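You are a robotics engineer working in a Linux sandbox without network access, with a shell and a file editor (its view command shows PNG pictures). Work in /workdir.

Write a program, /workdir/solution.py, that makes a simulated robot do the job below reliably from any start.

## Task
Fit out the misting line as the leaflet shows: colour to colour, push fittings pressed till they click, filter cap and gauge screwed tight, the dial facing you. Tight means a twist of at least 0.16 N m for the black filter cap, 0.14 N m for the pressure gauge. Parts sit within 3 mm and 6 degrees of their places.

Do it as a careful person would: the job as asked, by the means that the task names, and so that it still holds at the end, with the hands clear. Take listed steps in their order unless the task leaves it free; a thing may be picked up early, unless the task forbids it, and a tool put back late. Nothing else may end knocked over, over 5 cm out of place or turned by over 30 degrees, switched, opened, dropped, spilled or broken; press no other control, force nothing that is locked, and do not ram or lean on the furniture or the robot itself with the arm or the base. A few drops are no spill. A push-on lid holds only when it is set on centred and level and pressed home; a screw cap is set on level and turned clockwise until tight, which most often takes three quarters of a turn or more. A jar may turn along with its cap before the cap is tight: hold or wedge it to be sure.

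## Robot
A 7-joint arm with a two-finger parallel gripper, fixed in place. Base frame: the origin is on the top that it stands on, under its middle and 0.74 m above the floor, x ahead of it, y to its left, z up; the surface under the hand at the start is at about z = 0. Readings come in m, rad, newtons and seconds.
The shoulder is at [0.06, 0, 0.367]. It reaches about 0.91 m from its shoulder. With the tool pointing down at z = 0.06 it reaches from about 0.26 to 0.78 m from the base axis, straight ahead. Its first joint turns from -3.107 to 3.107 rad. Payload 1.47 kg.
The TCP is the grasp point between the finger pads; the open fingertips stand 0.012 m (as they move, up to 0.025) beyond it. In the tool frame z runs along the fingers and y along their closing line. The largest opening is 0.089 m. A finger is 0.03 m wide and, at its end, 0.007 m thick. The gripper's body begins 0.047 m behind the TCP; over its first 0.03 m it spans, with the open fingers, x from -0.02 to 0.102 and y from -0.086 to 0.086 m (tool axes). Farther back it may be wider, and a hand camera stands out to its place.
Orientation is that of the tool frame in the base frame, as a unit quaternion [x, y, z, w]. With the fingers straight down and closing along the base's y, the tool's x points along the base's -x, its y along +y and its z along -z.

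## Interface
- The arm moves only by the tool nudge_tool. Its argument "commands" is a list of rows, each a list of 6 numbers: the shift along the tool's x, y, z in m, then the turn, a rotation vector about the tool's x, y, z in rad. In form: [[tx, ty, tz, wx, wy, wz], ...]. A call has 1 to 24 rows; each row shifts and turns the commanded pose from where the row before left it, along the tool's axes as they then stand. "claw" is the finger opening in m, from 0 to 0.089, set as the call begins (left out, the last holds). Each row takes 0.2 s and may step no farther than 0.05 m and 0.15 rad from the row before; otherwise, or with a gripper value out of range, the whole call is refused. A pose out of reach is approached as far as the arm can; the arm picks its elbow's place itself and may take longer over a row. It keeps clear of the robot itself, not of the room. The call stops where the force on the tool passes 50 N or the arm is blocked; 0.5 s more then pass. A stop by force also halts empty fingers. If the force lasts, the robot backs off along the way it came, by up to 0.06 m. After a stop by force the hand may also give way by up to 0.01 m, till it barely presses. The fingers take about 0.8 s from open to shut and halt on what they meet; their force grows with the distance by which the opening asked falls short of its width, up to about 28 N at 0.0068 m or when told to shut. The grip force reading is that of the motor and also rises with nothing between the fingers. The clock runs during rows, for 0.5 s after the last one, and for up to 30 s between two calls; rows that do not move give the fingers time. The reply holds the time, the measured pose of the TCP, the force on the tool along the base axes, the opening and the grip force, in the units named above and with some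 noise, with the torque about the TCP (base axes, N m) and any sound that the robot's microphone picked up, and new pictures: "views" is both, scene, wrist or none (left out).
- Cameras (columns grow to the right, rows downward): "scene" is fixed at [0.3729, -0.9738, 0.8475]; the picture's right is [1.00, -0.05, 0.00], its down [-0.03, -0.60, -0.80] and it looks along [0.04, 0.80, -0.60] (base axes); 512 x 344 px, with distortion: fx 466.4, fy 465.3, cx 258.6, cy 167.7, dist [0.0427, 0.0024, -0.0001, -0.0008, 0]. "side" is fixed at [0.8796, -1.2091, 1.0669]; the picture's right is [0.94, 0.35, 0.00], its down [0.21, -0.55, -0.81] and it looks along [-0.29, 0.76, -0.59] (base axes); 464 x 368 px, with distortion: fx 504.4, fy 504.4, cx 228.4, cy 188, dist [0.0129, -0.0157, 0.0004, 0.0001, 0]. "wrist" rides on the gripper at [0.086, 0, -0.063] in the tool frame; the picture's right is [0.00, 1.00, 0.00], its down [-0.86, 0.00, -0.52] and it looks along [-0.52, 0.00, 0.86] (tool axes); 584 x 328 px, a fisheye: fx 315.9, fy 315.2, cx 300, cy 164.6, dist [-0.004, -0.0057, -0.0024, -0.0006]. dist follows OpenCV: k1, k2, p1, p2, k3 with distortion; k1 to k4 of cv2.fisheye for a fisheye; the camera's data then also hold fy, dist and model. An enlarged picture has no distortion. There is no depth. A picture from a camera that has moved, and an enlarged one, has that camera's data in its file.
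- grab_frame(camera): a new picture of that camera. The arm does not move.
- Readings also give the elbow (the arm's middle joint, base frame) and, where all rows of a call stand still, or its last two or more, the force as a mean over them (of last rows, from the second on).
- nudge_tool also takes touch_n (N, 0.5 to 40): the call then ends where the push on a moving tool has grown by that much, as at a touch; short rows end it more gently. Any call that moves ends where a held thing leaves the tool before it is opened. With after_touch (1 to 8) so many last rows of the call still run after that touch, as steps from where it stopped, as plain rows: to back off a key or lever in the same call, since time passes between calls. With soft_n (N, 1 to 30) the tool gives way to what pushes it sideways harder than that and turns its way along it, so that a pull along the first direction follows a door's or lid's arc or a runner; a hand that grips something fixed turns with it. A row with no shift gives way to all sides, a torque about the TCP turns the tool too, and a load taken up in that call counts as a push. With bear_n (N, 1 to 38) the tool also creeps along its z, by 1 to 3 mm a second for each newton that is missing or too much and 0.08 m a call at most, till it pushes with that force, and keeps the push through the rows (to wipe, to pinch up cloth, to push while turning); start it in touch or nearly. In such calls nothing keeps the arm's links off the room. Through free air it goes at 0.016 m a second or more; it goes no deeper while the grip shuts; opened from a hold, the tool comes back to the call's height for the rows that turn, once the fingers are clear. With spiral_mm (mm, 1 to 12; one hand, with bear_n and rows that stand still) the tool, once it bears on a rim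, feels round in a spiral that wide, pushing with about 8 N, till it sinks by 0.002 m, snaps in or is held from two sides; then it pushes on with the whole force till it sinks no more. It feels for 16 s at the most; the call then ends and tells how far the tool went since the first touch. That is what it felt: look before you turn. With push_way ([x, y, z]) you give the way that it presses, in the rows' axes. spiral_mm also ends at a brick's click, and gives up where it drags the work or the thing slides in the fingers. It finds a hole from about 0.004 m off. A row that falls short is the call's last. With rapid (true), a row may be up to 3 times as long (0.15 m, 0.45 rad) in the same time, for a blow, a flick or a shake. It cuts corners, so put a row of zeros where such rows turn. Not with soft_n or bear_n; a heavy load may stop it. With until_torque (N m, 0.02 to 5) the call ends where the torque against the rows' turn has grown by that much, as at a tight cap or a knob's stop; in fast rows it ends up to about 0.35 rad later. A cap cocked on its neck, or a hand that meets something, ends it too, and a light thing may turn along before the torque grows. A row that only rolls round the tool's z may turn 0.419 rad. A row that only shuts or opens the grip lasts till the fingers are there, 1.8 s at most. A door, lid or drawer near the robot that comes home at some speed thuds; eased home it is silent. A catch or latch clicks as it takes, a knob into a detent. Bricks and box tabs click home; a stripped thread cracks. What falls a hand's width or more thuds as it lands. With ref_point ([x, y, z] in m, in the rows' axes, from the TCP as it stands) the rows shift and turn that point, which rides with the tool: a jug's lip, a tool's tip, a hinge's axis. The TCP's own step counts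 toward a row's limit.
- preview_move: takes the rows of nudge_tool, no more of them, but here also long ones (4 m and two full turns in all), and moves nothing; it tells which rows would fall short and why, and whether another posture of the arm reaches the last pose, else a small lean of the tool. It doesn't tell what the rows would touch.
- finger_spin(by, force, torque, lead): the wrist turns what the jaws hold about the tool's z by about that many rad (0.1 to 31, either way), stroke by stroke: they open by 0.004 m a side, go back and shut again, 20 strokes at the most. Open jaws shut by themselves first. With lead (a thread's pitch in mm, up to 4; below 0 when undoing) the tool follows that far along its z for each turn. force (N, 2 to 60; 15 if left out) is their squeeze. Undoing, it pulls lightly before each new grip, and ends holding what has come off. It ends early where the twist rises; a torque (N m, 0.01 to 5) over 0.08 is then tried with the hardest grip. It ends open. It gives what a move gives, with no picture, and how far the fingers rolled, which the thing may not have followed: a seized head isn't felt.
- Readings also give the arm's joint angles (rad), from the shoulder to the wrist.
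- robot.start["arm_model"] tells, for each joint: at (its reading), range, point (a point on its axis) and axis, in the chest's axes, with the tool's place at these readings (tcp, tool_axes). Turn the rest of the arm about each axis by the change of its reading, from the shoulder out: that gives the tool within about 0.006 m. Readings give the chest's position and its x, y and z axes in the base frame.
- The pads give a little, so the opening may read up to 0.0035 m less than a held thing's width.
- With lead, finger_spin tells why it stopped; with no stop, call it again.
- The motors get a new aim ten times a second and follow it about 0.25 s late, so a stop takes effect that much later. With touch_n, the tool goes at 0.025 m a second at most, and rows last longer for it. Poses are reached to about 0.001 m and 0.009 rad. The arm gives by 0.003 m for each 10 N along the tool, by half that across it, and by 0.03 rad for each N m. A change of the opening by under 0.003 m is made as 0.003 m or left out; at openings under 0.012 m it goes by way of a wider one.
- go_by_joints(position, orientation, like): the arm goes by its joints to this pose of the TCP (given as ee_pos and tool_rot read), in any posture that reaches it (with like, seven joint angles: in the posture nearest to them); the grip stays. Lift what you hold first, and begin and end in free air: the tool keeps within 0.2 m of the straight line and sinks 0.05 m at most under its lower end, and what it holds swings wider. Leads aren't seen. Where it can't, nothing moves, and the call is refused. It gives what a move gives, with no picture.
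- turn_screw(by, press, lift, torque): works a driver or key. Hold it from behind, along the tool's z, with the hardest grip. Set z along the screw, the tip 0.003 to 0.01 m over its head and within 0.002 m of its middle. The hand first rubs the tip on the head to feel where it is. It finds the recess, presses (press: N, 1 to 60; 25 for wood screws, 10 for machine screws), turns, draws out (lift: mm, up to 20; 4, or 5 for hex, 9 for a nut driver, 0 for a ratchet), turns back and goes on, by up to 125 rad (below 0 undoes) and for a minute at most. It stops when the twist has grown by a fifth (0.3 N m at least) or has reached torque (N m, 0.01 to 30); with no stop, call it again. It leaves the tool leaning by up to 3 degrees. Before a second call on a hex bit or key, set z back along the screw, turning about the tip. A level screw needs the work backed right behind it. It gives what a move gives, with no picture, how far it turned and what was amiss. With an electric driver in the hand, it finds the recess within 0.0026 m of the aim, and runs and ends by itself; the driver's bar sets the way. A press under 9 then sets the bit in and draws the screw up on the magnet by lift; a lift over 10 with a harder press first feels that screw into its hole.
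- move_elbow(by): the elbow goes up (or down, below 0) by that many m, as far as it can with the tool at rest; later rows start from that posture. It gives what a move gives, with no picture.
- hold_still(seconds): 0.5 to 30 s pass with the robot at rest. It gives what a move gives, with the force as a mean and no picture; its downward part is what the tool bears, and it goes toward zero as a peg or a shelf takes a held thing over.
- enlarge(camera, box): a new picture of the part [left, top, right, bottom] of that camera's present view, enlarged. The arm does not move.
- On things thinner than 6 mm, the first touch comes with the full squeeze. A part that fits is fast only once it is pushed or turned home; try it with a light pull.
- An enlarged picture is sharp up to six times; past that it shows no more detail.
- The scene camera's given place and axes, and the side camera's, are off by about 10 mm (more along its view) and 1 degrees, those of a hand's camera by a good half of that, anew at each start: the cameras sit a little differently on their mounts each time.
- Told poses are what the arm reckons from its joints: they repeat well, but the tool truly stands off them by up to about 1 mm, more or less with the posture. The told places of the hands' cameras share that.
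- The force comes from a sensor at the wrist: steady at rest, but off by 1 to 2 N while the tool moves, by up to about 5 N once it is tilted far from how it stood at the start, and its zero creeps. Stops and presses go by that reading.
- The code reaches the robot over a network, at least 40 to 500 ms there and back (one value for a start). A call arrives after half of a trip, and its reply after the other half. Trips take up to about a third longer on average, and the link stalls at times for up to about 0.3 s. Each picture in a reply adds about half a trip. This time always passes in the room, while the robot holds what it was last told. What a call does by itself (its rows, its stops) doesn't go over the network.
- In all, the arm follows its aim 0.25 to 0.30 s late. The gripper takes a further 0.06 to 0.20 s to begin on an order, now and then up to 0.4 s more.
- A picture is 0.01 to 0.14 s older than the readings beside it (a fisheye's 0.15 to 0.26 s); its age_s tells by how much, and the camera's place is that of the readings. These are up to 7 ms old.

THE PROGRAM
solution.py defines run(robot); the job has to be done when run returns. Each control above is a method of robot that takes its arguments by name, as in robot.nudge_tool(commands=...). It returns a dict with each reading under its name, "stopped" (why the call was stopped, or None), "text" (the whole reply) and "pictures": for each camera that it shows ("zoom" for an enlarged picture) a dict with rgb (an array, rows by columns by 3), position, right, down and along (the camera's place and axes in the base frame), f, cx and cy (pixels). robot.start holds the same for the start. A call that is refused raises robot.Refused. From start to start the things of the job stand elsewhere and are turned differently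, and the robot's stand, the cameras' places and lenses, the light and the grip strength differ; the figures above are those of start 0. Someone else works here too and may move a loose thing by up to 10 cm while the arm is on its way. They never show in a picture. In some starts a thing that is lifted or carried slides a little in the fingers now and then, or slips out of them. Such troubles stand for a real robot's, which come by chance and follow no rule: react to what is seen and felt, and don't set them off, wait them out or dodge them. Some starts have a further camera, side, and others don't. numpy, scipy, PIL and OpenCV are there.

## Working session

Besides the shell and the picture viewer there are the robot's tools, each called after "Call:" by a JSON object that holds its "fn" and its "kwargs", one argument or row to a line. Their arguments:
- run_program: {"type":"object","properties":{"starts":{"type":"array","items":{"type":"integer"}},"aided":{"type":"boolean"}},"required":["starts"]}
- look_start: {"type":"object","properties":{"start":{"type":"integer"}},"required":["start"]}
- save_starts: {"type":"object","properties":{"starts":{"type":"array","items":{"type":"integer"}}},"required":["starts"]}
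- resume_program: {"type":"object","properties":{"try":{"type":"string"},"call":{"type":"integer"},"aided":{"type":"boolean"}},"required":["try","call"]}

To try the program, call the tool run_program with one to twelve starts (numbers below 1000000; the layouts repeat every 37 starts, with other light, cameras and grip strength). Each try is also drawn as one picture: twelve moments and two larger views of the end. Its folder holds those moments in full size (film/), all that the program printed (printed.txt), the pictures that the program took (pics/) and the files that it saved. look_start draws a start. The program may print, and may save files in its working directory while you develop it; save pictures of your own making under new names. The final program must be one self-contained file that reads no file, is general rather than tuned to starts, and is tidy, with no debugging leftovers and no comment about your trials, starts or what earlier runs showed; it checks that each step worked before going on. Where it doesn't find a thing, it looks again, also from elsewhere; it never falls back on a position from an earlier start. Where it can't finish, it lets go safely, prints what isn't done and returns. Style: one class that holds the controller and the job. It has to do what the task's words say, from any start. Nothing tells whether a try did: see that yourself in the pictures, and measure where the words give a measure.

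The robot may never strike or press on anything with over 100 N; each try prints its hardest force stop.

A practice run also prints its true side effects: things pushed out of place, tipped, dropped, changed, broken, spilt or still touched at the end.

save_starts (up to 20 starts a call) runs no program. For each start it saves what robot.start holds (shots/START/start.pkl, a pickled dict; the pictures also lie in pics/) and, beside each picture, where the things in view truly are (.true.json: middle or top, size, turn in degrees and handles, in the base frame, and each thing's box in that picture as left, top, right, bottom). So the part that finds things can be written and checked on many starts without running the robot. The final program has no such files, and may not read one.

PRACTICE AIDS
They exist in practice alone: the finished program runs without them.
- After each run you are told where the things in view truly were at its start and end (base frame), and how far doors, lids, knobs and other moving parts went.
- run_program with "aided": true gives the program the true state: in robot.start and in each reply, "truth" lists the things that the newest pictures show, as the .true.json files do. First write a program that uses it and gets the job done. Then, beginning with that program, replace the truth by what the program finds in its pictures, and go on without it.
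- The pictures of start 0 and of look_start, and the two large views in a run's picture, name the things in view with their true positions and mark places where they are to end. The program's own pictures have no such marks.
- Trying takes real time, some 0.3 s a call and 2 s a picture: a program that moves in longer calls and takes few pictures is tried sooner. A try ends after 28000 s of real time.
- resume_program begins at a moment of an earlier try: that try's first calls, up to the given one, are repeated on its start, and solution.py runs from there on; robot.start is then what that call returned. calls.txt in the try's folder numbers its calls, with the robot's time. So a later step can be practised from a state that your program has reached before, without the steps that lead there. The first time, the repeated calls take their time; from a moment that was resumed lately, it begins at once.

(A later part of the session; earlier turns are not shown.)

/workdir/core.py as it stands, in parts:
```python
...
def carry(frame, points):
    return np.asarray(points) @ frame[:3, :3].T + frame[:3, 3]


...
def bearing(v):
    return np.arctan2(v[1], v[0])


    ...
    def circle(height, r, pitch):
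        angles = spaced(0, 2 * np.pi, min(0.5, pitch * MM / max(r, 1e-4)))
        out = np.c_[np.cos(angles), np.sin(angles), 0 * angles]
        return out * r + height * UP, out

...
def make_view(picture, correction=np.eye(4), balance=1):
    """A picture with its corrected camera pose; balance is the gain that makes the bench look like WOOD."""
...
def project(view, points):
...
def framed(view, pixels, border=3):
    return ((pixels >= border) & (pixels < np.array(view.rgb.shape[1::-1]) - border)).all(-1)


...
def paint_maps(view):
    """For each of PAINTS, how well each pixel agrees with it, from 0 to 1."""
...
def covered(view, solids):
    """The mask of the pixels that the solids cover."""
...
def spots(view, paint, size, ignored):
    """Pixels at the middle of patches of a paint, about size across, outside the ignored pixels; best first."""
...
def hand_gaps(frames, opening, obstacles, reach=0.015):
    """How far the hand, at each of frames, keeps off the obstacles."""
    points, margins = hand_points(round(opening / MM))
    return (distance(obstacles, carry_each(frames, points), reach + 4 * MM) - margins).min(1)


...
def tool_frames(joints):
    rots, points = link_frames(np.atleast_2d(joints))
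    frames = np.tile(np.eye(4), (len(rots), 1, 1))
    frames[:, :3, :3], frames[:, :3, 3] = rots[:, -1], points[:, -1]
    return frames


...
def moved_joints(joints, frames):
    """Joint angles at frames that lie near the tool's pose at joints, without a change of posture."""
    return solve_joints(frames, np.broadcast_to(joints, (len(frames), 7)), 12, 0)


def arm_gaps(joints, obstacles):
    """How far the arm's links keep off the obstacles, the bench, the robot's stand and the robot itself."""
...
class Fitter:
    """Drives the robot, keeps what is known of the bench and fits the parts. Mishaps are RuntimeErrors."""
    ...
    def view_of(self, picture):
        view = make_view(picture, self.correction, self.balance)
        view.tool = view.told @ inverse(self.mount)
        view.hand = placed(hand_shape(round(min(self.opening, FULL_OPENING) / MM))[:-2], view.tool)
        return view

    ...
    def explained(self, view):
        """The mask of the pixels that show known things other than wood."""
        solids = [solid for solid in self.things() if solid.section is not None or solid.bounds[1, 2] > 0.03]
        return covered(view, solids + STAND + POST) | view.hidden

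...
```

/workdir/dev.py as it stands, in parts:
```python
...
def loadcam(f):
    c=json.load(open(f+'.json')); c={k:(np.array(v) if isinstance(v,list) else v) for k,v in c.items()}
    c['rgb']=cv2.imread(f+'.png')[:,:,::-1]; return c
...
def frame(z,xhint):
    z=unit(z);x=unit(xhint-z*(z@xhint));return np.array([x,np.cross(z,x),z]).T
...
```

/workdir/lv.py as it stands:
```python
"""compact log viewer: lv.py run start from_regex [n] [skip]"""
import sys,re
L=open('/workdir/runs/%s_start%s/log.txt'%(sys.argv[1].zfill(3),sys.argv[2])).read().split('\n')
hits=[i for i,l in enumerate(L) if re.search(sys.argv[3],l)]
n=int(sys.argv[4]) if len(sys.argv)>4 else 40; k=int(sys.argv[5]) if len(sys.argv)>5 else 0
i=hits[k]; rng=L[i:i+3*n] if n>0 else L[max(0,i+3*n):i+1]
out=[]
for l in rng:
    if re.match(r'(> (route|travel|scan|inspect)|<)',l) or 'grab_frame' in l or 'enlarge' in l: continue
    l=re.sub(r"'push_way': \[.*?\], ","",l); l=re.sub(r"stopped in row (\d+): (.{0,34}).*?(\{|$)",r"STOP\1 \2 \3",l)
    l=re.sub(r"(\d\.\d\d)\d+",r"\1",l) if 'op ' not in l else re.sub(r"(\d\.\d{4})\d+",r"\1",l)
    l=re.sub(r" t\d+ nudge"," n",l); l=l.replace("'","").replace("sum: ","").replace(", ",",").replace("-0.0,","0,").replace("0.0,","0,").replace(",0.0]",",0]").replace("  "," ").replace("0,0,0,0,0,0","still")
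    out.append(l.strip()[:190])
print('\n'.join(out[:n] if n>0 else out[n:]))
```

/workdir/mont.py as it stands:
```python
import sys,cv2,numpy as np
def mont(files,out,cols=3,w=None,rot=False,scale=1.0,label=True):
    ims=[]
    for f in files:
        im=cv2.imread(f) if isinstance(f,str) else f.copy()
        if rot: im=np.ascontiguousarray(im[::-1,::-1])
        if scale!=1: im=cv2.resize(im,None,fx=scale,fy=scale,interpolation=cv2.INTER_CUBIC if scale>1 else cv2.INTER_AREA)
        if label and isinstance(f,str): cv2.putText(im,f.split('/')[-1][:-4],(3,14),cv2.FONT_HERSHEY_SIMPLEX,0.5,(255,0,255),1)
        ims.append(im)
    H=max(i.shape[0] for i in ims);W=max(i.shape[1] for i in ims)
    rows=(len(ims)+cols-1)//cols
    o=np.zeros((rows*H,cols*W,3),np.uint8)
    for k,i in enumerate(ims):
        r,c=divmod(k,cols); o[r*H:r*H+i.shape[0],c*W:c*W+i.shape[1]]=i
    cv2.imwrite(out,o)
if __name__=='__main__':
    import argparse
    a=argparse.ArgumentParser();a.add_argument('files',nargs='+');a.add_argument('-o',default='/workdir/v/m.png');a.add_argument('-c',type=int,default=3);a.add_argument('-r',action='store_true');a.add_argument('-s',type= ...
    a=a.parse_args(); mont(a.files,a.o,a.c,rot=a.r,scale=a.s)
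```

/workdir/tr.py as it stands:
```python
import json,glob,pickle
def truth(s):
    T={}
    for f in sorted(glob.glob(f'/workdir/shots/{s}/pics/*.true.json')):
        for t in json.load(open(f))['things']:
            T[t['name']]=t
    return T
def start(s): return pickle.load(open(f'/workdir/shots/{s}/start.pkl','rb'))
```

```bash
cd /workdir && python3 lv.py 23 2 "> set_in cap" 48; echo =====; python3 lv.py 23 0 "> tighten" 16
```

```text
> set_in cap
> present cap
#151 n {[20.7,-0.1,-77.3,0,0,0]} [ 138.8 -160.9 143.5] F [0.4,0,0.3] [-0.03,0.05,-0.02] op 0.0559
#152 t212 go_by {q: [-1.267,0.157,0.894,2.566,2.922,-0.733,0.077],dq: 0.04} [214.4 -87. 163.4] F [0.3,-0.2,0.1] [0.01,0.03,-0.04] op 0.0559
#153 t214 go_by {q: [-0.609,0.035,0.937,2.595,2.934,-0.773,-0.291],dq: 0.05} [231.9 14.9 181.9] F [0.3,-0.4,-0.5] [0.06,0.05,-0.04] op 0.0559
#154 n {[-10.7,-0.6,38.6,-0.2,-0.9,3.4]} [232.4 14.7 141.6] F [0.3,-0.6,0] [0.09,0.04,-0.02] op 0.0559
> sight_base cap
#155 n {[-22.3,9.5,-6.0,0,0,0]} [242.1 37.5 141.5] F [0.3,-0.6,0] [0.08,0.02,-0.03] op 0.0559
fit bowl m0.87 p0.83 s0.88 [232.9 14.7  0.4] [0. 0. 1.]
fit cap m0.87 p0.87 s0.85 [241.5 36.2 109.2] [0.01 0.01 1.  ]
#158 n {touch_n: 5,[17.9,-9.4,18.5,-3.1,-21.6,-1.9]} [233.9 15.4 128.4] F [0.2,-0.5,0] [0.06,0.03,-0.02] op 0.0559
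#159 n {touch_n: 5,[0.3,0.1,0.1,-2.9,0.2,-5.2]} [233.7 15. 128.5] F [0.4,-0.5,0.3] [0.07,0.05,-0.03] op 0.0559
#160 n {touch_n: 5,[0.1,0.3,0.1,2.8,-1.2,6.3]} [233.6 15.1 128.3] F [0.3,-0.6,0.1] [0.09,0.02,-0.03] op 0.0559
#161 n {touch_n: 5,[0.1,0.1,0,-2.9,0.2,-5.2]} [233.7 15. 128.3] F [0.2,-0.4,0.1] [0.07,0.03,-0.03] op 0.0559
fit cap m0.88 p0.85 s0.88 [233.2 14.7 96.4] [ 0.00 -0.00 1.  ]
#163 n {touch_n: 5,[-1.2,0.5,5.8,4.3,-1.5,-1.9]} [232.  15.8 122.6] F [0.2,-0.5,-0.1] [0.07,0.02,-0.02] op 0.0559
#164 n {touch_n: 5,[-0.2,-0.7,0.1,-6.1,1.0,3.2]} [232.8 14.8 122.5] F [0.3,-0.6,0.1] [0.08,0.04,-0.02] op 0.0559
#165 n {touch_n: 5,[-0.3,0.1,0,3.6,0.6,-2.7]} [233.  15.2 122.3] F [0.3,-0.4,0.1] [0.06,0.03,-0.02] op 0.0559
> push 7 0.02
#166 n {[still]} [233.  15.2 122.3] F [0.33,-0.44,0.09] [0.09,0.02,-0.02] op 0.0559
#167 n {touch_n: 2,[-7.1,-0.3,29.1,0,0,0]} [232.8 14.5 108. ] F [-0.1,-0.9,0.5] [0.15,-0.03,-0.02] op 0.0559 STOP1 the force on the tool changed by a
#168 n {[-0.2,0,1.0,0,0,0]} [233.2 14.9 106.6] F [-0.04,-1.01,-0.06] [0.07,0.06,-0.03] op 0.0559
#169 n {[-0.2,0,1.0,0,0,0]} [233.2 15. 105.6] F [-0.04,-1.0,1.37] [0.07,0.04,-0.02] op 0.0559
#170 n {[-0.2,0,1.0,0,0,0]} [233.1 15. 105.6] F [-0.34,-0.92,3.93] [0.12,-0.02,-0.03] op 0.0559
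#171 n {[-0.2,0,1.0,0,0,0]} [233.1 14.9 105.5] F [-0.88,-0.91,7.49] [0.12,-0.05,-0.03] op 0.0559
#172 n {[0.7,0.1,-2.0,0,0,0]} [233.2 14.9 105.6] F [0.2,-0.83,1.02] [0.07,0.05,-0.03] op 0.0559
#173 n {claw: 0.0710,[still]} [233.2 14.9 105.6] F [0.45,-0.65,0.36] [0.08,0.06,-0.03] op 0.0708
#174 n {touch_n: 8,[9.5,0.4,-38.9,0,0,0]} [232.4 15.2 145.3] F [0.3,-0.4,0.2] [0.05,0.05,-0.03] op 0.0708
> fasten cap
> screw_in cap
> grip cap
> hover cap 0.03 0.07
#175 n {[4.7,0.2,-19.4,0,0,0]} [232.7 15.9 165. ] F [0.2,-0.7,0.2] [0.08,0.01,-0.03] op 0.0708
#176 t240 go_by {q: [0.035,-0.113,0.318,2.676,2.758,-0.728,-0.166],dq: 0.01} [251.9 -24.4 198. ] F [0.3,-0.4,-0.4] [0.03,0.04,-0.01] op 0.0708
#177 t241 go_by {q: [0.693,-0.314,-0.316,2.742,2.634,-0.744,-0.099],dq: 0.01} [261. -19.1 215.4] F [0.4,-0.1,-0.4] [0,0.05,-0.02] op 0.0708
#178 t243 go_by {q: [1.347,-0.506,-0.951,2.808,2.515,-0.747,-0.033],dq: 0.02} [232.7 14.8 182.5] F [0.3,-0.1,0.2] [0.02,0.04,0] op 0.0708
#179 n {[-0.3,0.2,39.4,-5.3,-2.8,1.0]} [233.2 15. 143.7] F [0.2,0,0.2] [-0.01,0.04,-0.01] op 0.0708
#180 n {claw: 0.07,[still]} [233.  15.1 143.7] F [0.25,-0.11,0.12] [0.01,0.04,-0.02] op 0.0708
#181 n {touch_n: 6,[0.3,0,40.6,3.5,1.9,-0.8]} [232.3 14.9 103.5] F [0.4,-0.1,0.1] [0.01,0.06,0.01] op 0.0708
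#182 n {touch_n: 6,[-0.2,-0.2,0.2,5.3,2.8,-0.8]} [232.6 14.7 103. ] F [0,0.2,-0.1] [-0.04,-0.01,-0.01] op 0.0708
#183 n {claw: 0,[still]} [232.7 14.9 103. ] F [0.14,0.15,0.4] [-0.04,0,0] op 0.0552
> wind cap 37.69
#184 n {until_torque: 0.1,[0,0,0.7,0,0,1548.0]} [232.9 15. 102.5] F [-1.6,0.8,15.8] [-0.47,-0.13,0.07] op 0.0552 {out of reach,approached as far as the arm can: "row 7 (row 7: the arm would 
#185 n {until_torque: 0.1,[0,0,0.5,0,0,1118.0]} [233.  15. 102.3] F [3.7,-0.2,-16.8] [0.49,0.25,-0.1] op 0.0552 {out of reach,approached as far as the arm can: "row 1 (row 1: the arm would m
#186 n {until_torque: 0.1,[0,0,0.5,0,0,1111.0]} [233.1 15.2 102.2] F [0.4,0.2,14.0] [-0.2,-0.09,0.06] op 0.0557 {out of reach,approached as far as the arm can: "row 1 (row 1: the arm would m
#187 n {until_torque: 0.1,[0,0,0.5,0,0,1111.0]} [233.2 15.1 102.1] F [1.2,3.7,-3.1] [-0.8,-0.15,0] op 0.0557 {out of reach,approached as far as the arm can: "row 1 (row 1: the arm would meet
#188 n {until_torque: 0.1,[0,0,0.5,0,0,1120.0]} [233.2 15.2 102.3] F [2.5,-3.7,7.6] [0.09,-0.27,0.04] op 0.0557 {out of reach,approached as far as the arm can: "row 1 (row 1: the arm would m
#189 n {until_torque: 0.1,[0,0,0.5,0,0,1115.0]} [233.2 15.1 102.3] F [4.3,1.6,-16.1] [-0.1,0.27,-0.08] op 0.0557 {out of reach,approached as far as the arm can: "row 1 (row 1: the arm would 
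=====
> tighten cap
#237 n {[0,0,0,0,0,40.0]} [260.3 140.  93.1] F [-0.27,-0.54,0.14] [0.02,-0.01,0.12] op 0.0549
#238 n {[0,0,0,0,0,40.0]} [260.3 140.  93.1] F [0.02,-0.62,0.39] [-0.01,-0.02,0.16] op 0.0549
#239 n {[0,0,0,0,0,40.0]} [260.3 140.  93.1] F [0.3,-0.72,0.15] [0.06,-0.03,0.2] op 0.0549
#240 n {[0,0,0,0,0,15.0]} [260.3 140.  93.1] F [0.02,-0.8,0.07] [0.07,-0.02,0.19] op 0.0549
#241 n {[0,0,0,0,0,15.0]} [260.3 140.  93.1] F [0.01,-0.74,0.1] [0.05,-0.02,0.21] op 0.0549
#242 n {[0,0,0,0,0,15.0]} [260.3 140.  93.1] F [-0.11,-0.64,0.2] [0.05,-0.01,0.2] op 0.0549
#243 n {[0,0,0,0,0,15.0]} [260.3 140.  93.1] F [-0.23,-0.73,0.26] [0.02,-0.02,0.23] op 0.0549
#244 n {[0,0,0,0,0,15.0]} [260.3 140.  93.1] F [-0.29,-0.65,0.14] [0.02,-0.02,0.2] op 0.0549
#245 n {[0,0,0,0,0,15.0]} [260.3 140.  93.1] F [-0.18,-0.77,0.24] [0.04,-0.02,0.26] op 0.0549
#246 n {[0,0,0,0,0,15.0]} [260.3 139.9 93.1] F [-0.09,-0.81,0.12] [0.05,-0.02,0.23] op 0.0549
#247 n {[0,0,0,0,0,15.0]} [260.3 139.9 93.1] F [-0.04,-0.84,0.19] [0.05,-0.03,0.26] op 0.0549
#248 n {[0,0,0,0,0,15.0]} [260.3 139.9 93.1] F [0,-0.86,0.2] [0.07,-0.03,0.27] op 0.0549
#249 n {claw: 0.07,[still]} [260.3 139.9 93.1] F [-0.14,-0.55,0.06] [0.04,-0.03,0] op 0.0697
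#250 n {[0,0.1,-40,0,0,0]} [260.2 139.9 133.7] F [-0.1,-0.2,0] [0.02,-0.01,0] op 0.0697
> press cap 6
```

```bash
cd /workdir && grep -m3 "out of reach" runs/023_start2/log.txt | cut -c150-600; python3 lv.py 23 0 "> fit gauge" 75 | grep -v go_by | cut -c1-150
```

```text
552  {'out of reach, approached as far as the arm can': "row 7 (row 7: the arm would meet the robot's body; short by 0.0 m and 0.07 rad)"}
52  {'out of reach, approached as far as the arm can': "row 1 (row 1: the arm would meet the robot's body; short by 0.0 m and 0.087 rad)"}
7  {'out of reach, approached as far as the arm can': "row 1 (row 1: the arm would meet the robot's body; short by 0.0 m and 0.087 rad)"}
> fit gauge
> fetch gauge
> examine gauge
> look_at 0.24 0.45
#265 n {[-0.2,-0.1,-40,0,0,0]} [260.3 139.3 180.1] F [0,-0.4,-0.1] [0.05,0.01,-0.01] op 0.0
#267 n {[-1.3,-0.3,20.1,2.0,-0.7,0.9]} [303.  47.5 160.4] F [-0.1,-0.2,0.2] [0.01,-0.01,0] op 0.0
fit gauge m0.66 p0.55 s0.69 [325.4 70.2 19.7] [-0.00 -1.   0.00]
> look_at 0.24 0.45
#269 n {[1.9,0.1,-19.9,0,0,0]} [302.9 47.9 180.5] F [0,-0.3,0] [0.05,-0.01,0] op 0.0
#274 n {[-2.1,-0.2,20.1,1.2,-4.2,-2.9]} [349.9 39.9 164.8] F [0,-0.3,0.4] [0.04,0.01,0] op 0.0
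fit gauge m0.74 p0.73 s0.70 [321.3 70.2 20.4] [ 0.05 -0.99 -0.00]
> layovers gauge
> pick gauge
#276 n {claw: 0.0579,[still]} [349.9 39.9 164.9] F [-0.03,-0.31,0.3] [0.04,0.02,-0.01] op 0.058
#277 n {[1.8,0,-19.9,0,0,0]} [349.4 40. 185.3] F [0,-0.5,0.1] [0.06,-0.01,-0.01] op 0.058
#280 n {[-0.9,-0.1,59.7,-1.8,1.1,4.5]} [321.5 19.3 90.3] F [-0.1,-0.5,0.2] [0.06,-0.01,-0.01] op 0.058
fit gauge m0.59 p0.34 s0.74 [320.  70.1 20.6] [ 0.08 -0.99 -0.00]
#283 n {touch_n: 6,[-0.1,-0.1,20.8,9.0,-8.5,-27.3]} [320.9 19.8 69.6] F [0.2,-0.2,0.1] [0.03,0.04,0] op 0.058
#284 n {touch_n: 6,[0,0.8,30.1,3.0,-4.6,-3.2]} [322.3 18.2 50.5] F [-0.1,-0.4,0.6] [0.01,-0.03,-0.01] op 0.0585 STOP2 the force on the tool changed by
! pick the hand met something
! fetch the hand met something
> fetch gauge
> examine gauge
> look_at 0.24 0.45
#285 n {[-0.4,0,-100,0,0,0]} [322.4 18.7 150.3] F [0.1,0,0.2] [0,0,0] op 0.058
#288 n {[-1.6,0.2,20.3,2.6,1.9,-2.8]} [348.1 39.6 165.1] F [-0.1,-0.3,0] [0.04,-0.02,0] op 0.058
fit gauge m0.77 p0.81 s0.70 [323.5 71.2 20. ] [-0.03 -0.99 -0.00]
> look_at 0.24 0.45
#290 n {[1.9,0,-19.9,0,0,0]} [348.6 39.9 186. ] F [0.1,-0.3,0] [0.04,0.02,0.02] op 0.0585
#294 n {[-2.3,0.1,19.7,0.3,-2.5,1.7]} [317.7 60.4 165.7] F [0.2,-0.4,0.1] [0.03,0.03,0] op 0.058
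fit gauge m0.69 p0.47 s0.82 [328.2 70.9 19.9] [-0.10 -0.99 0.00]
> pick gauge
#296 n {claw: 0.0579,[still]} [317.5 60.4 165.5] F [0.11,-0.39,0.1] [0.02,0.01,0] op 0.058
#297 n {[1.9,0,-19.9,0,0,0]} [317.6 60.3 185.2] F [0,-0.3,0] [0.04,0,0] op 0.058
#302 n {[4.9,0.2,19.2,-4.0,-1.9,-3.8]} [317.9 16.3 87.1] F [0.1,-0.5,0.5] [0.05,0.03,0] op 0.058
fit gauge m0.61 p0.52 s0.60 [335.8 70.3 20.5] [-0.27 -0.96 -0.00]
fit gauge m0.60 p0.50 s0.59 [335.7 70.2 20.5] [-0.27 -0.96 -0.00]
#306 n {touch_n: 6,[4.6,1.1,20.5,17.1,-17.0,70.3]} [317.5 18.  66.5] F [0.2,-0.2,0.7] [0,0.04,0.01] op 0.058
#307 n {touch_n: 6,[8.4,-0.2,29.3,0.5,-7.0,-0.6]} [317.5 16.8 51.6] F [-0.4,-1.1,2.0] [0.01,-0.02,-0.01] op 0.0585 STOP2 the force on the tool changed
! pick the hand met something
! fetch the hand met something
> fetch gauge
> examine gauge
> look_at 0.24 0.45
#308 n {[-15.3,-0.2,-58.0,0,0,0]} [316.8 16.9 111. ] F [-0.1,-0.4,0.5] [0.03,0,0] op 0.058
#311 n {[-2.4,0.2,20.5,-0.3,-4.4,2.6]} [349.8 31.3 164.7] F [0.3,-0.2,0.2] [0.03,0.07,0] op 0.058
fit gauge m0.79 p0.83 s0.72 [332.7 70.1 20.6] [-0.26 -0.96 -0.00]
> look_at 0.24 0.45
#313 n {[1.8,0,-19.9,0,0,0]} [350.9 31.2 185.5] F [0.2,-0.3,0.1] [0.04,0.02,0] op 0.0585
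#317 n {[-1.9,0.2,20.2,-4.1,0.6,-0.2]} [317.8 11.2 166.1] F [-0.1,-0.4,0.1] [0.06,-0.02,0] op 0.058
fit gauge m0.69 p0.61 s0.69 [335.8 69.5 20.4] [-0.34 -0.93 -0.02]
> pick gauge
#319 n {claw: 0.0579,[still]} [317.5 11.3 166. ] F [0.01,-0.16,0.13] [0.02,0,-0.01] op 0.058
#320 n {[1.8,0.1,-19.9,0,0,0]} [318.2 11.2 186. ] F [0,-0.2,0.1] [0.03,0.01,0] op 0.058
```

```bash
cd /workdir && grep "fit gauge" runs/023_start0/log.txt | head -3; ls runs/023_start0/fit_*gauge* | head -12 | tr '\n' ' '; python3 mont.py -o v/a.png -c 4 -s 0.6 $(ls runs/023_start0/fit_*gauge* | head -7) $(ls runs/023_start1/fit_*cap* | sed -n 3p)
```

```text
    fit gauge m0.32 p0.44 s0.18 [344.2 324.9   9.1] [-0.808  0.589  0.017]
    fit gauge m0.72 p0.55 s0.80 [322.7  68.2  14.2] [ 0.061 -0.998  0.027]
> fit gauge
runs/023_start0/fit_0051_052_gauge.jpg runs/023_start0/fit_0268_088_gauge.jpg runs/023_start0/fit_0275_089_gauge.jpg runs/023_start0/fit_0282_090_gauge.jpg runs/023_start0/fit_0289_091_gauge.jpg runs/023_start0/fit_0295_092_gauge.jpg runs/023_start0/fit_0304_093_gauge.jpg runs/023_start0/fit_0305_094_gauge.jpg runs/023_start0/fit_0312_095_gauge.jpg runs/023_start0/fit_0318_096_gauge.jpg runs/023_start0/fit_0330_097_gauge.jpg runs/023_start0/fit_0338_098_gauge.jpg 
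```

View /workdir/v/a.png

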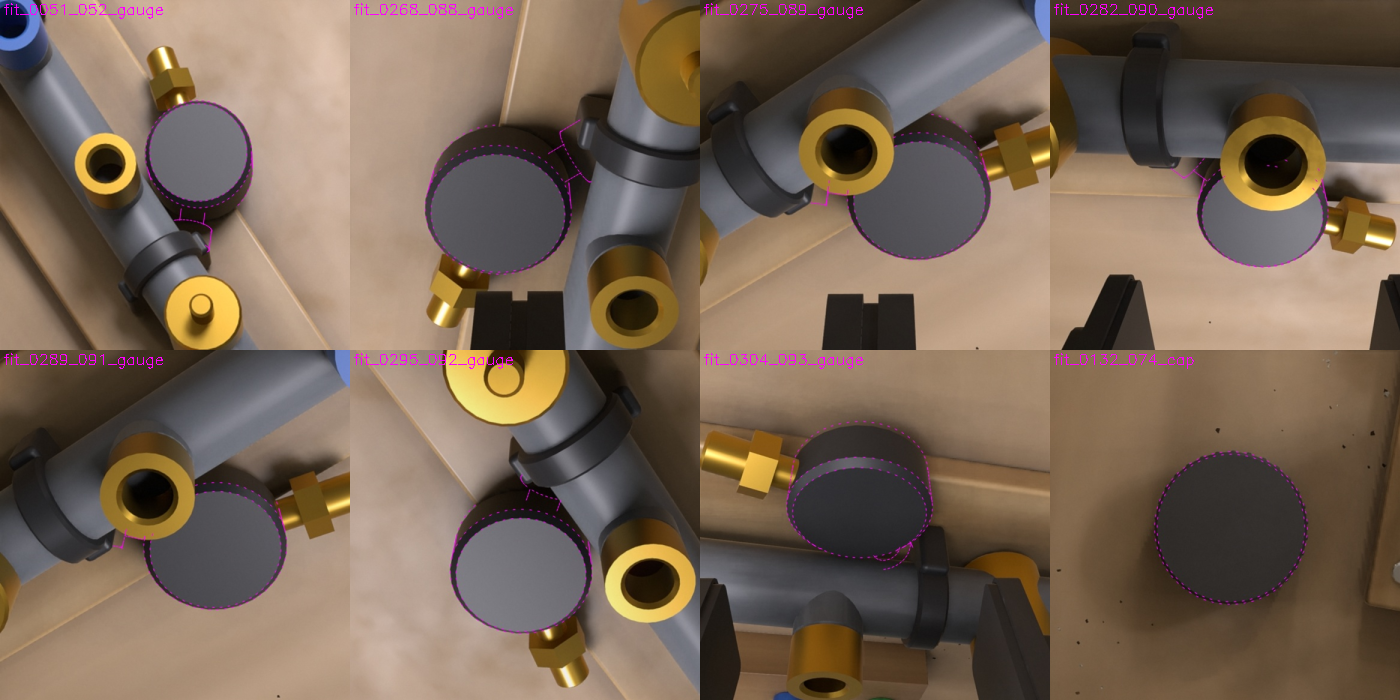

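```bash
cd /workdir && python3 - <<'E'
import core as C,numpy as np,pickle,json
np.set_printoptions(precision=2,suppress=True,linewidth=200)
q=np.array([1.347,-0.506,-0.951,2.808,2.515,-0.747,0]); A=np.arange(-3,3.01,0.25)
Q=np.tile(q,(len(A),1)); Q[:,6]=A
print(A); print((C.arm_gaps(Q,[])*1000).round())
# line poses of all layouts from the leaflet
from tr import truth
n,d=pickle.load(open('runs/023_start0/ck_cap.pkl','rb'))
S=set()
for s in range(37):
    t=truth(s); b=t.get('misting leaflet')
    if b: S.add((b['yaw'],round(b['centre'][0],2),round(b['centre'][1],2)))
print(sorted(S))
E
grep -n "identify\|fit blue" runs/023_start3/log.txt | head -40 | cut -c1-100 | grep -B1 blue | head -30
```

```text
[-3.   -2.75 -2.5  -2.25 -2.   -1.75 -1.5  -1.25 -1.   -0.75 -0.5  -0.25  0.    0.25  0.5   0.75  1.    1.25  1.5   1.75  2.    2.25  2.5   2.75  3.  ]
[37. 37. 37. 37. 37. 37. 37. 37. 37. 37. 37. 37. 37. 37. 37. 37. 37. 37. 37. 37. 37. 37. 37. 37. 37.]
[(-96.0, 0.6, -0.08), (-91.0, 0.62, -0.17), (-90.0, 0.53, -0.18), (-90.0, 0.58, -0.2), (-90.0, 0.58, -0.15), (-90.0, 0.63, -0.3), (-90.0, 0.63, -0.22), (-90.0, 0.63, -0.15), (-89.0, 0.62, 0.44), (-48.0, 0.61, 0.26), (-46.0, 0.64, 0.17), (-46.0, 0.68, 0.19), (-45.0, 0.54, 0.36), (-45.0, 0.55, 0.34), (-45.0, 0.56, 0.26), (-45.0, 0.58, 0.3), (-45.0, 0.59, 0.23), (-45.0, 0.59, 0.3), (-45.0, 0.61, 0.27), (-45.0, 0.62, 0.2), (-45.0, 0.66, 0.16), (-43.0, 0.51, 0.29), (-43.0, 0.58, 0.21), (-42.0, 0.56, 0.3), (-41.0, 0.52, 0.29), (-1.0, 0.38, 0.6)]
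98:    fit blue port m0.90 p1.00 s0.81 [ 283.7 -166.9   -0. ] [0. 0. 1.]
105:    fit blue port m0.87 p0.98 s0.77 [ 293.7 -179.4   -0. ] [0. 0. 1.]
114:    fit blue port m0.90 p1.00 s0.81 [ 286.1 -190.4   -0. ] [0. 0. 1.]
116:    fit blue port m0.34 p0.46 s0.21 [ 289.5 -184.9   -0. ] [0. 0. 1.]
119:    fit blue port m0.16 p0.04 s0.11 [ 294.8 -190.6   -0. ] [0. 0. 1.]
122:    fit blue port m0.91 p1.00 s0.83 [ 283.  -180.1   -0.1] [0. 0. 1.]
129:    fit blue port m0.87 p0.97 s0.77 [ 283.  -179.9   -0.1] [0. 0. 1.]
138:    fit blue port m0.90 p1.00 s0.82 [ 283.2 -179.8   -0.1] [0. 0. 1.]
140:    fit blue port m0.89 p1.00 s0.80 [ 283.6 -180.3   -0.1] [0. 0. 1.]
143:    fit blue port m0.87 p1.00 s0.75 [ 283.1 -181.6   -0.1] [0. 0. 1.]
--
173:> identify
175:    fit blue riser m0.68 p0.76 s0.58 [ 385.  -139.7    9. ] [-0.006  0.009  1.   ]
176:    fit blue valve m0.32 p0.31 s0.23 [ 372.4 -163.5   10.3] [0.97  0.162 0.183]
177:    fit blue nozzle m0.45 p0.51 s0.33 [ 390.2 -158.8   31. ] [-0.001  0.    -1.   ]
--
213:> identify
215:    fit blue riser m0.58 p0.89 s0.36 [ 354.  -444.3   74. ] [ 0.002 -0.007 -1.   ]
216:    fit blue valve m0.40 p0.40 s0.31 [ 339.4 -437.4   12.9] [ 0.97  -0.245  0.005]
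217:    fit blue nozzle m0.89 p0.88 s0.87 [ 366.4 -448.6    9. ] [-0.967  0.254 -0.002]
```

```bash
cd /workdir && python3 - <<'E'
import core as C,numpy as np,pickle,json
np.set_printoptions(precision=2,suppress=True,linewidth=200)
q=np.array([1.347,-0.506,-0.951,2.808,2.515,-0.747,0]); A=np.arange(-3,3.01,0.25)
T=C.tool_frames(q); T[:,2,3]=0.103; q=C.moved_joints(q,T)[0][0]; print(q)
Q=np.tile(q,(len(A),1)); Q[:,6]=A; T=C.tool_frames(Q)
print((C.hand_gaps(T,0.056,C.STAND,0.06)*1000).round()); print(np.degrees(np.arctan2(T[:,1,0],T[:,0,0])).round())
print(C.carry(C.MOUNT,[0,0.085,-0.02]))
E
sed -n '/#183 /,/#215 /p' runs/023_start2/log.txt | cut -c1-175 | sed -n '12,24p'; ls runs/023_start2/pics | head -3; ls runs/023_start2/film | head -20 | tr '\n' ' '
```

```text
[ 2.05 -0.21 -1.72  2.84  2.47 -0.34  0.03]
[ 41.  39.  39.  42.  39.  39.  41.  40.  33.  29.  30.  37.  39.  24.   2. -10. -10.  -0.  21.  40.  38.  31.  29.  33.  40.]
[  48.   33.   19.    5.   -9.  -24.  -38.  -52.  -67.  -81.  -95. -110. -124. -138. -153. -167.  179.  164.  150.  136.  121.  107.   93.   78.   64.]
[ 0.02  0.   -0.12]
  #192 t258 nudge {'until_torque': 0.1, 'sum': [0.0, 0.0, 0.5, 0.0, 0.0, 1122.0]} [233.1  15.1 102.6] F [1.9, -2.4, 4.4] [-0.65, -0.32, 0.05] op 0.0557  {'out of reach, approa
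  #193 t259 nudge {'until_torque': 0.1, 'sum': [0.0, 0.0, 0.5, 0.0, 0.0, 1125.0]} [232.9  15.1 102.7] F [8.4, -8.7, -12.2] [1.08, 0.47, -0.06] op 0.0557  {'out of reach, appro
  #194 t260 nudge {'until_torque': 0.1, 'sum': [0.0, 0.0, 0.5, 0.0, 0.0, 1118.0]} [232.9  15.  102.7] F [3.4, -1.7, 1.7] [-0.85, -0.12, 0.01] op 0.0557  {'out of reach, approa
  #195 t261 nudge {'until_torque': 0.1, 'sum': [0.0, 0.0, 0.5, 0.0, 0.0, 1127.0]} [232.8  15.1 102.7] F [6.5, -8.7, -0.3] [0.95, 0.21, -0.03] op 0.0557  {'out of reach, approa
  #196 t262 nudge {'until_torque': 0.1, 'sum': [0.0, 0.0, 0.5, 0.0, 0.0, 1118.0]} [232.7  14.9 102.6] F [3.1, -1.0, -1.1] [-0.71, -0.1, -0.01] op 0.0557  {'out of reach, appro
  #197 t262 nudge {'until_torque': 0.1, 'sum': [0.0, 0.0, 0.5, 0.0, 0.0, 1127.0]} [232.6  15.  102.7] F [3.2, -6.6, 8.9] [-0.18, -0.37, 0.04] op 0.0557  {'out of reach, approa
  #198 t263 nudge {'until_torque': 0.1, 'sum': [0.0, 0.0, 0.5, 0.0, 0.0, 1120.0]} [232.5  14.9 102.7] F [4.2, -3.2, -12.4] [-0.15, 0.05, -0.07] op 0.0557  {'out of reach, appr
  #199 t264 nudge {'until_torque': 0.1, 'sum': [0.0, 0.0, 0.5, 0.0, 0.0, 1125.0]} [232.4  14.9 102.7] F [2.6, -5.3, 13.5] [-0.55, -0.31, 0.08] op 0.0557  {'out of reach, appro
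  #200 t265 nudge {'until_torque': 0.1, 'sum': [0.0, 0.0, 0.5, 0.0, 0.0, 1122.0]} [232.1  14.8 102.6] F [3.3, -3.3, -13.3] [0.0, 0.1, -0.09] op 0.0557  {'out of reach, approac
  #201 t266 nudge {'until_torque': 0.1, 'sum': [0.0, 0.0, 0.5, 0.0, 0.0, 1124.0]} [232.1  14.8 102.5] F [1.1, -5.4, 15.8] [-0.44, -0.19, 0.08] op 0.0557  {'out of reach, appro
  #202 t266 nudge {'until_torque': 0.1, 'sum': [0.0, 0.0, 0.5, 0.0, 0.0, 1118.0]} [232.   14.7 102.3] F [3.6, -3.1, -13.2] [-0.03, 0.18, -0.09] op 0.0557  {'out of reach, appr
  #203 t267 nudge {'until_torque': 0.1, 'sum': [0.0, 0.0, 0.5, 0.0, 0.0, 1118.0]} [232.   14.8 102.3] F [1.8, -6.3, 11.4] [-0.33, -0.25, 0.04] op 0.0557  {'out of reach, appro
  #204 t268 nudge {'until_torque': 0.1, 'sum': [0.0, 0.0, 0.5, 0.0, 0.0, 1115.0]} [232.   14.7 102.2] F [1.0, -1.7, -8.3] [-0.27, -0.03, -0.08] op 0.0557  {'out of reach, appr
000_scene.json
000_scene.png
000_side.json
00_0s.png 01_35s.png 02_70s.png 03_113s.png 04_161s.png 05_224s.png 06_343s.png 07_471s.png 08_611s.png 09_714s.png 10_834s.png 11_967s.png 
```

```bash
cd /workdir && cat dev.py | head -30; python3 - <<'E'
import core as C,numpy as np,glob,json,cv2
from dev import loadcam
out=[]
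for f in sorted(glob.glob('runs/023_start3/pics/*wrist.png'))[:18]:
    v=C.make_view(loadcam(f)); u=C.project(v,np.array([0.565,-0.411,0.013])); print(f[-14:],u.round(),v.frame[:3,3].round(2))
    im=cv2.imread(f); cv2.circle(im,tuple(int(x) for x in u.clip(-50,900)),18,(255,0,255),1)
    if C.framed(v,u): out.append(im)
from mont import mont; mont(out[-4:],'v/a.png',2)
E
```

```text
import numpy as np, cv2, json, pickle
from scipy.spatial.transform import Rotation as Ro
np.set_printoptions(precision=4,suppress=True,linewidth=160)
Z=np.array([0,0,1.])
def unit(v): v=np.asarray(v,float); return v/np.linalg.norm(v)
def rv(v): return Ro.from_rotvec(v).as_matrix()
def loadcam(f):
    c=json.load(open(f+'.json')); c={k:(np.array(v) if isinstance(v,list) else v) for k,v in c.items()}
    c['rgb']=cv2.imread(f+'.png')[:,:,::-1]; return c
def camR(c): return np.array([c['right'],c['down'],c['along']]).T
def proj(c,X):
    X=np.atleast_2d(X); p=(X-c['position'])@camR(c); x=p[:,:2]/p[:,2:]
    if c.get('model')=='fisheye':
        r=np.linalg.norm(x,axis=1,keepdims=True)+1e-12;t=np.arctan(r);k=c['dist'];x=x/r*t*(1+k[0]*t**2+k[1]*t**4+k[2]*t**6+k[3]*t**8)
    elif c.get('model')=='radial':
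        r2=(x**2).sum(1,keepdims=True);k=c['dist'];x=x*(1+k[0]*r2+k[1]*r2**2)
    return x*[c['f'],c.get('fy',c['f'])]+[c['cx'],c['cy']]
def ray(c,uv):
    uv=np.atleast_2d(np.asarray(uv,float));x=(uv-[c['cx'],c['cy']])/[c['f'],c.get('fy',c['f'])]
    if c.get('model')=='fisheye':
        r=np.linalg.norm(x,axis=1,keepdims=True)+1e-12;t=r.copy();k=c['dist']
        for _ in range(6): t=r/(1+k[0]*t**2+k[1]*t**4+k[2]*t**6+k[3]*t**8)
        x=x/r*np.tan(t)
    elif c.get('model')=='radial':
        x0=x.copy();k=c['dist']
        for _ in range(6): r2=(x**2).sum(1,keepdims=True);x=x0/(1+k[0]*r2+k[1]*r2**2)
    d=np.c_[x,np.ones(len(x))]@camR(c).T
    return d/np.linalg.norm(d,axis=1,keepdims=True)
def onz(c,uv,z):
    d=ray(c,uv);return c['position']+d*((z-c['position'][2])/d[:,2:])Traceback (most recent call last):
  File "<stdin>", line 5, in <module>
  File "/workdir/dev.py", line 8, in loadcam
    c=json.load(open(f+'.json')); c={k:(np.array(v) if isinstance(v,list) else v) for k,v in c.items()}
                ~~~~^^^^^^^^^^^
FileNotFoundError: [Errno 2] No such file or directory: 'runs/023_start3/pics/000_wrist.png.json'
```

View /workdir/v/a.png

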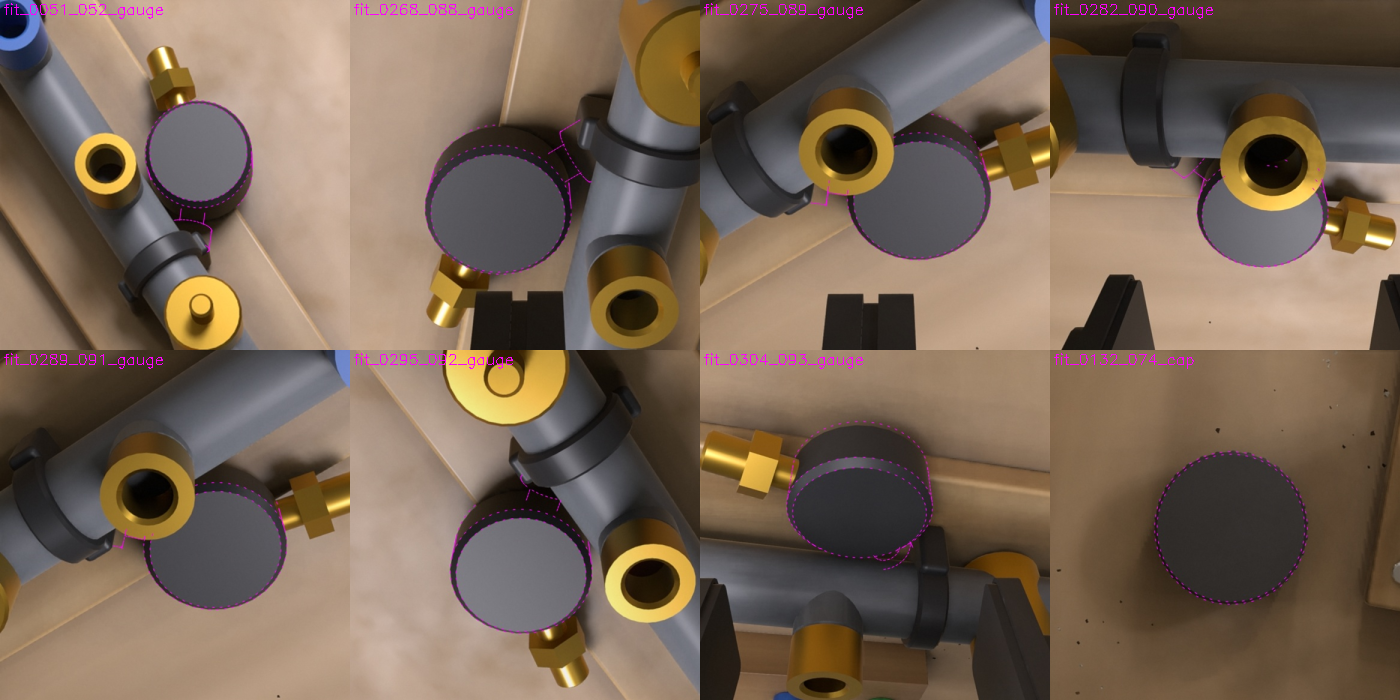

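```bash
cd /workdir && python3 - <<'E'
import core as C,numpy as np,glob,json,cv2,pickle
from dev import loadcam
n,d=pickle.load(open('runs/023_start3/ck_screen.pkl','rb')); F=C.Fitter.__new__(C.Fitter); vars(F).update(d)
print('leaflet',F.leaflet[:2,3],np.degrees(C.bearing(F.leaflet[:3,0])))
for f in sorted(glob.glob('runs/023_start3/pics/*wrist.png'))[:18]:
    v=F.view_of(loadcam(f[:-4])); v.hidden=C.covered(v,v.hand); u=C.project(v,np.array([0.565,-0.411,0.013]))
    if C.framed(v,u):
        x,y=u.round().astype(int); ex=F.explained(v); sp=C.spots(v,'blue',0.022,ex)
        print(f[-14:],u.round(),v.frame[:3,3].round(2),'expl',ex[y,x],'hid',v.hidden[y,x],'blue %.2f'%C.paint_maps(v)[1][y-3:y+4,x-3:x+4].mean(),sp[:4].tolist())
E
```

```text
leaflet [ 0.5491 -0.143 ] -89.95286889289977
/000_wrist.png [ 88. 158.] [ 0.37 -0.1   0.35] expl False hid False blue 0.99 [[86, 158]]
/008_wrist.png [289.  30.] [ 0.37 -0.28  0.55] expl True hid False blue 1.00 []
/012_wrist.png [503. 117.] [ 0.48 -0.01  0.55] expl False hid False blue 0.97 [[503, 117]]
/016_wrist.png [559. 283.] [0.38 0.26 0.55] expl False hid False blue 0.56 [[559, 284]]
/080_wrist.png [227. 283.] [ 0.33 -0.42  0.5 ] expl True hid False blue 1.00 []
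/093_wrist.png [111. 197.] [ 0.33 -0.17  0.5 ] expl True hid False blue 0.97 []
/125_wrist.png [ 56. 208.] [ 0.33 -0.17  0.35] expl True hid False blue 1.00 []
```

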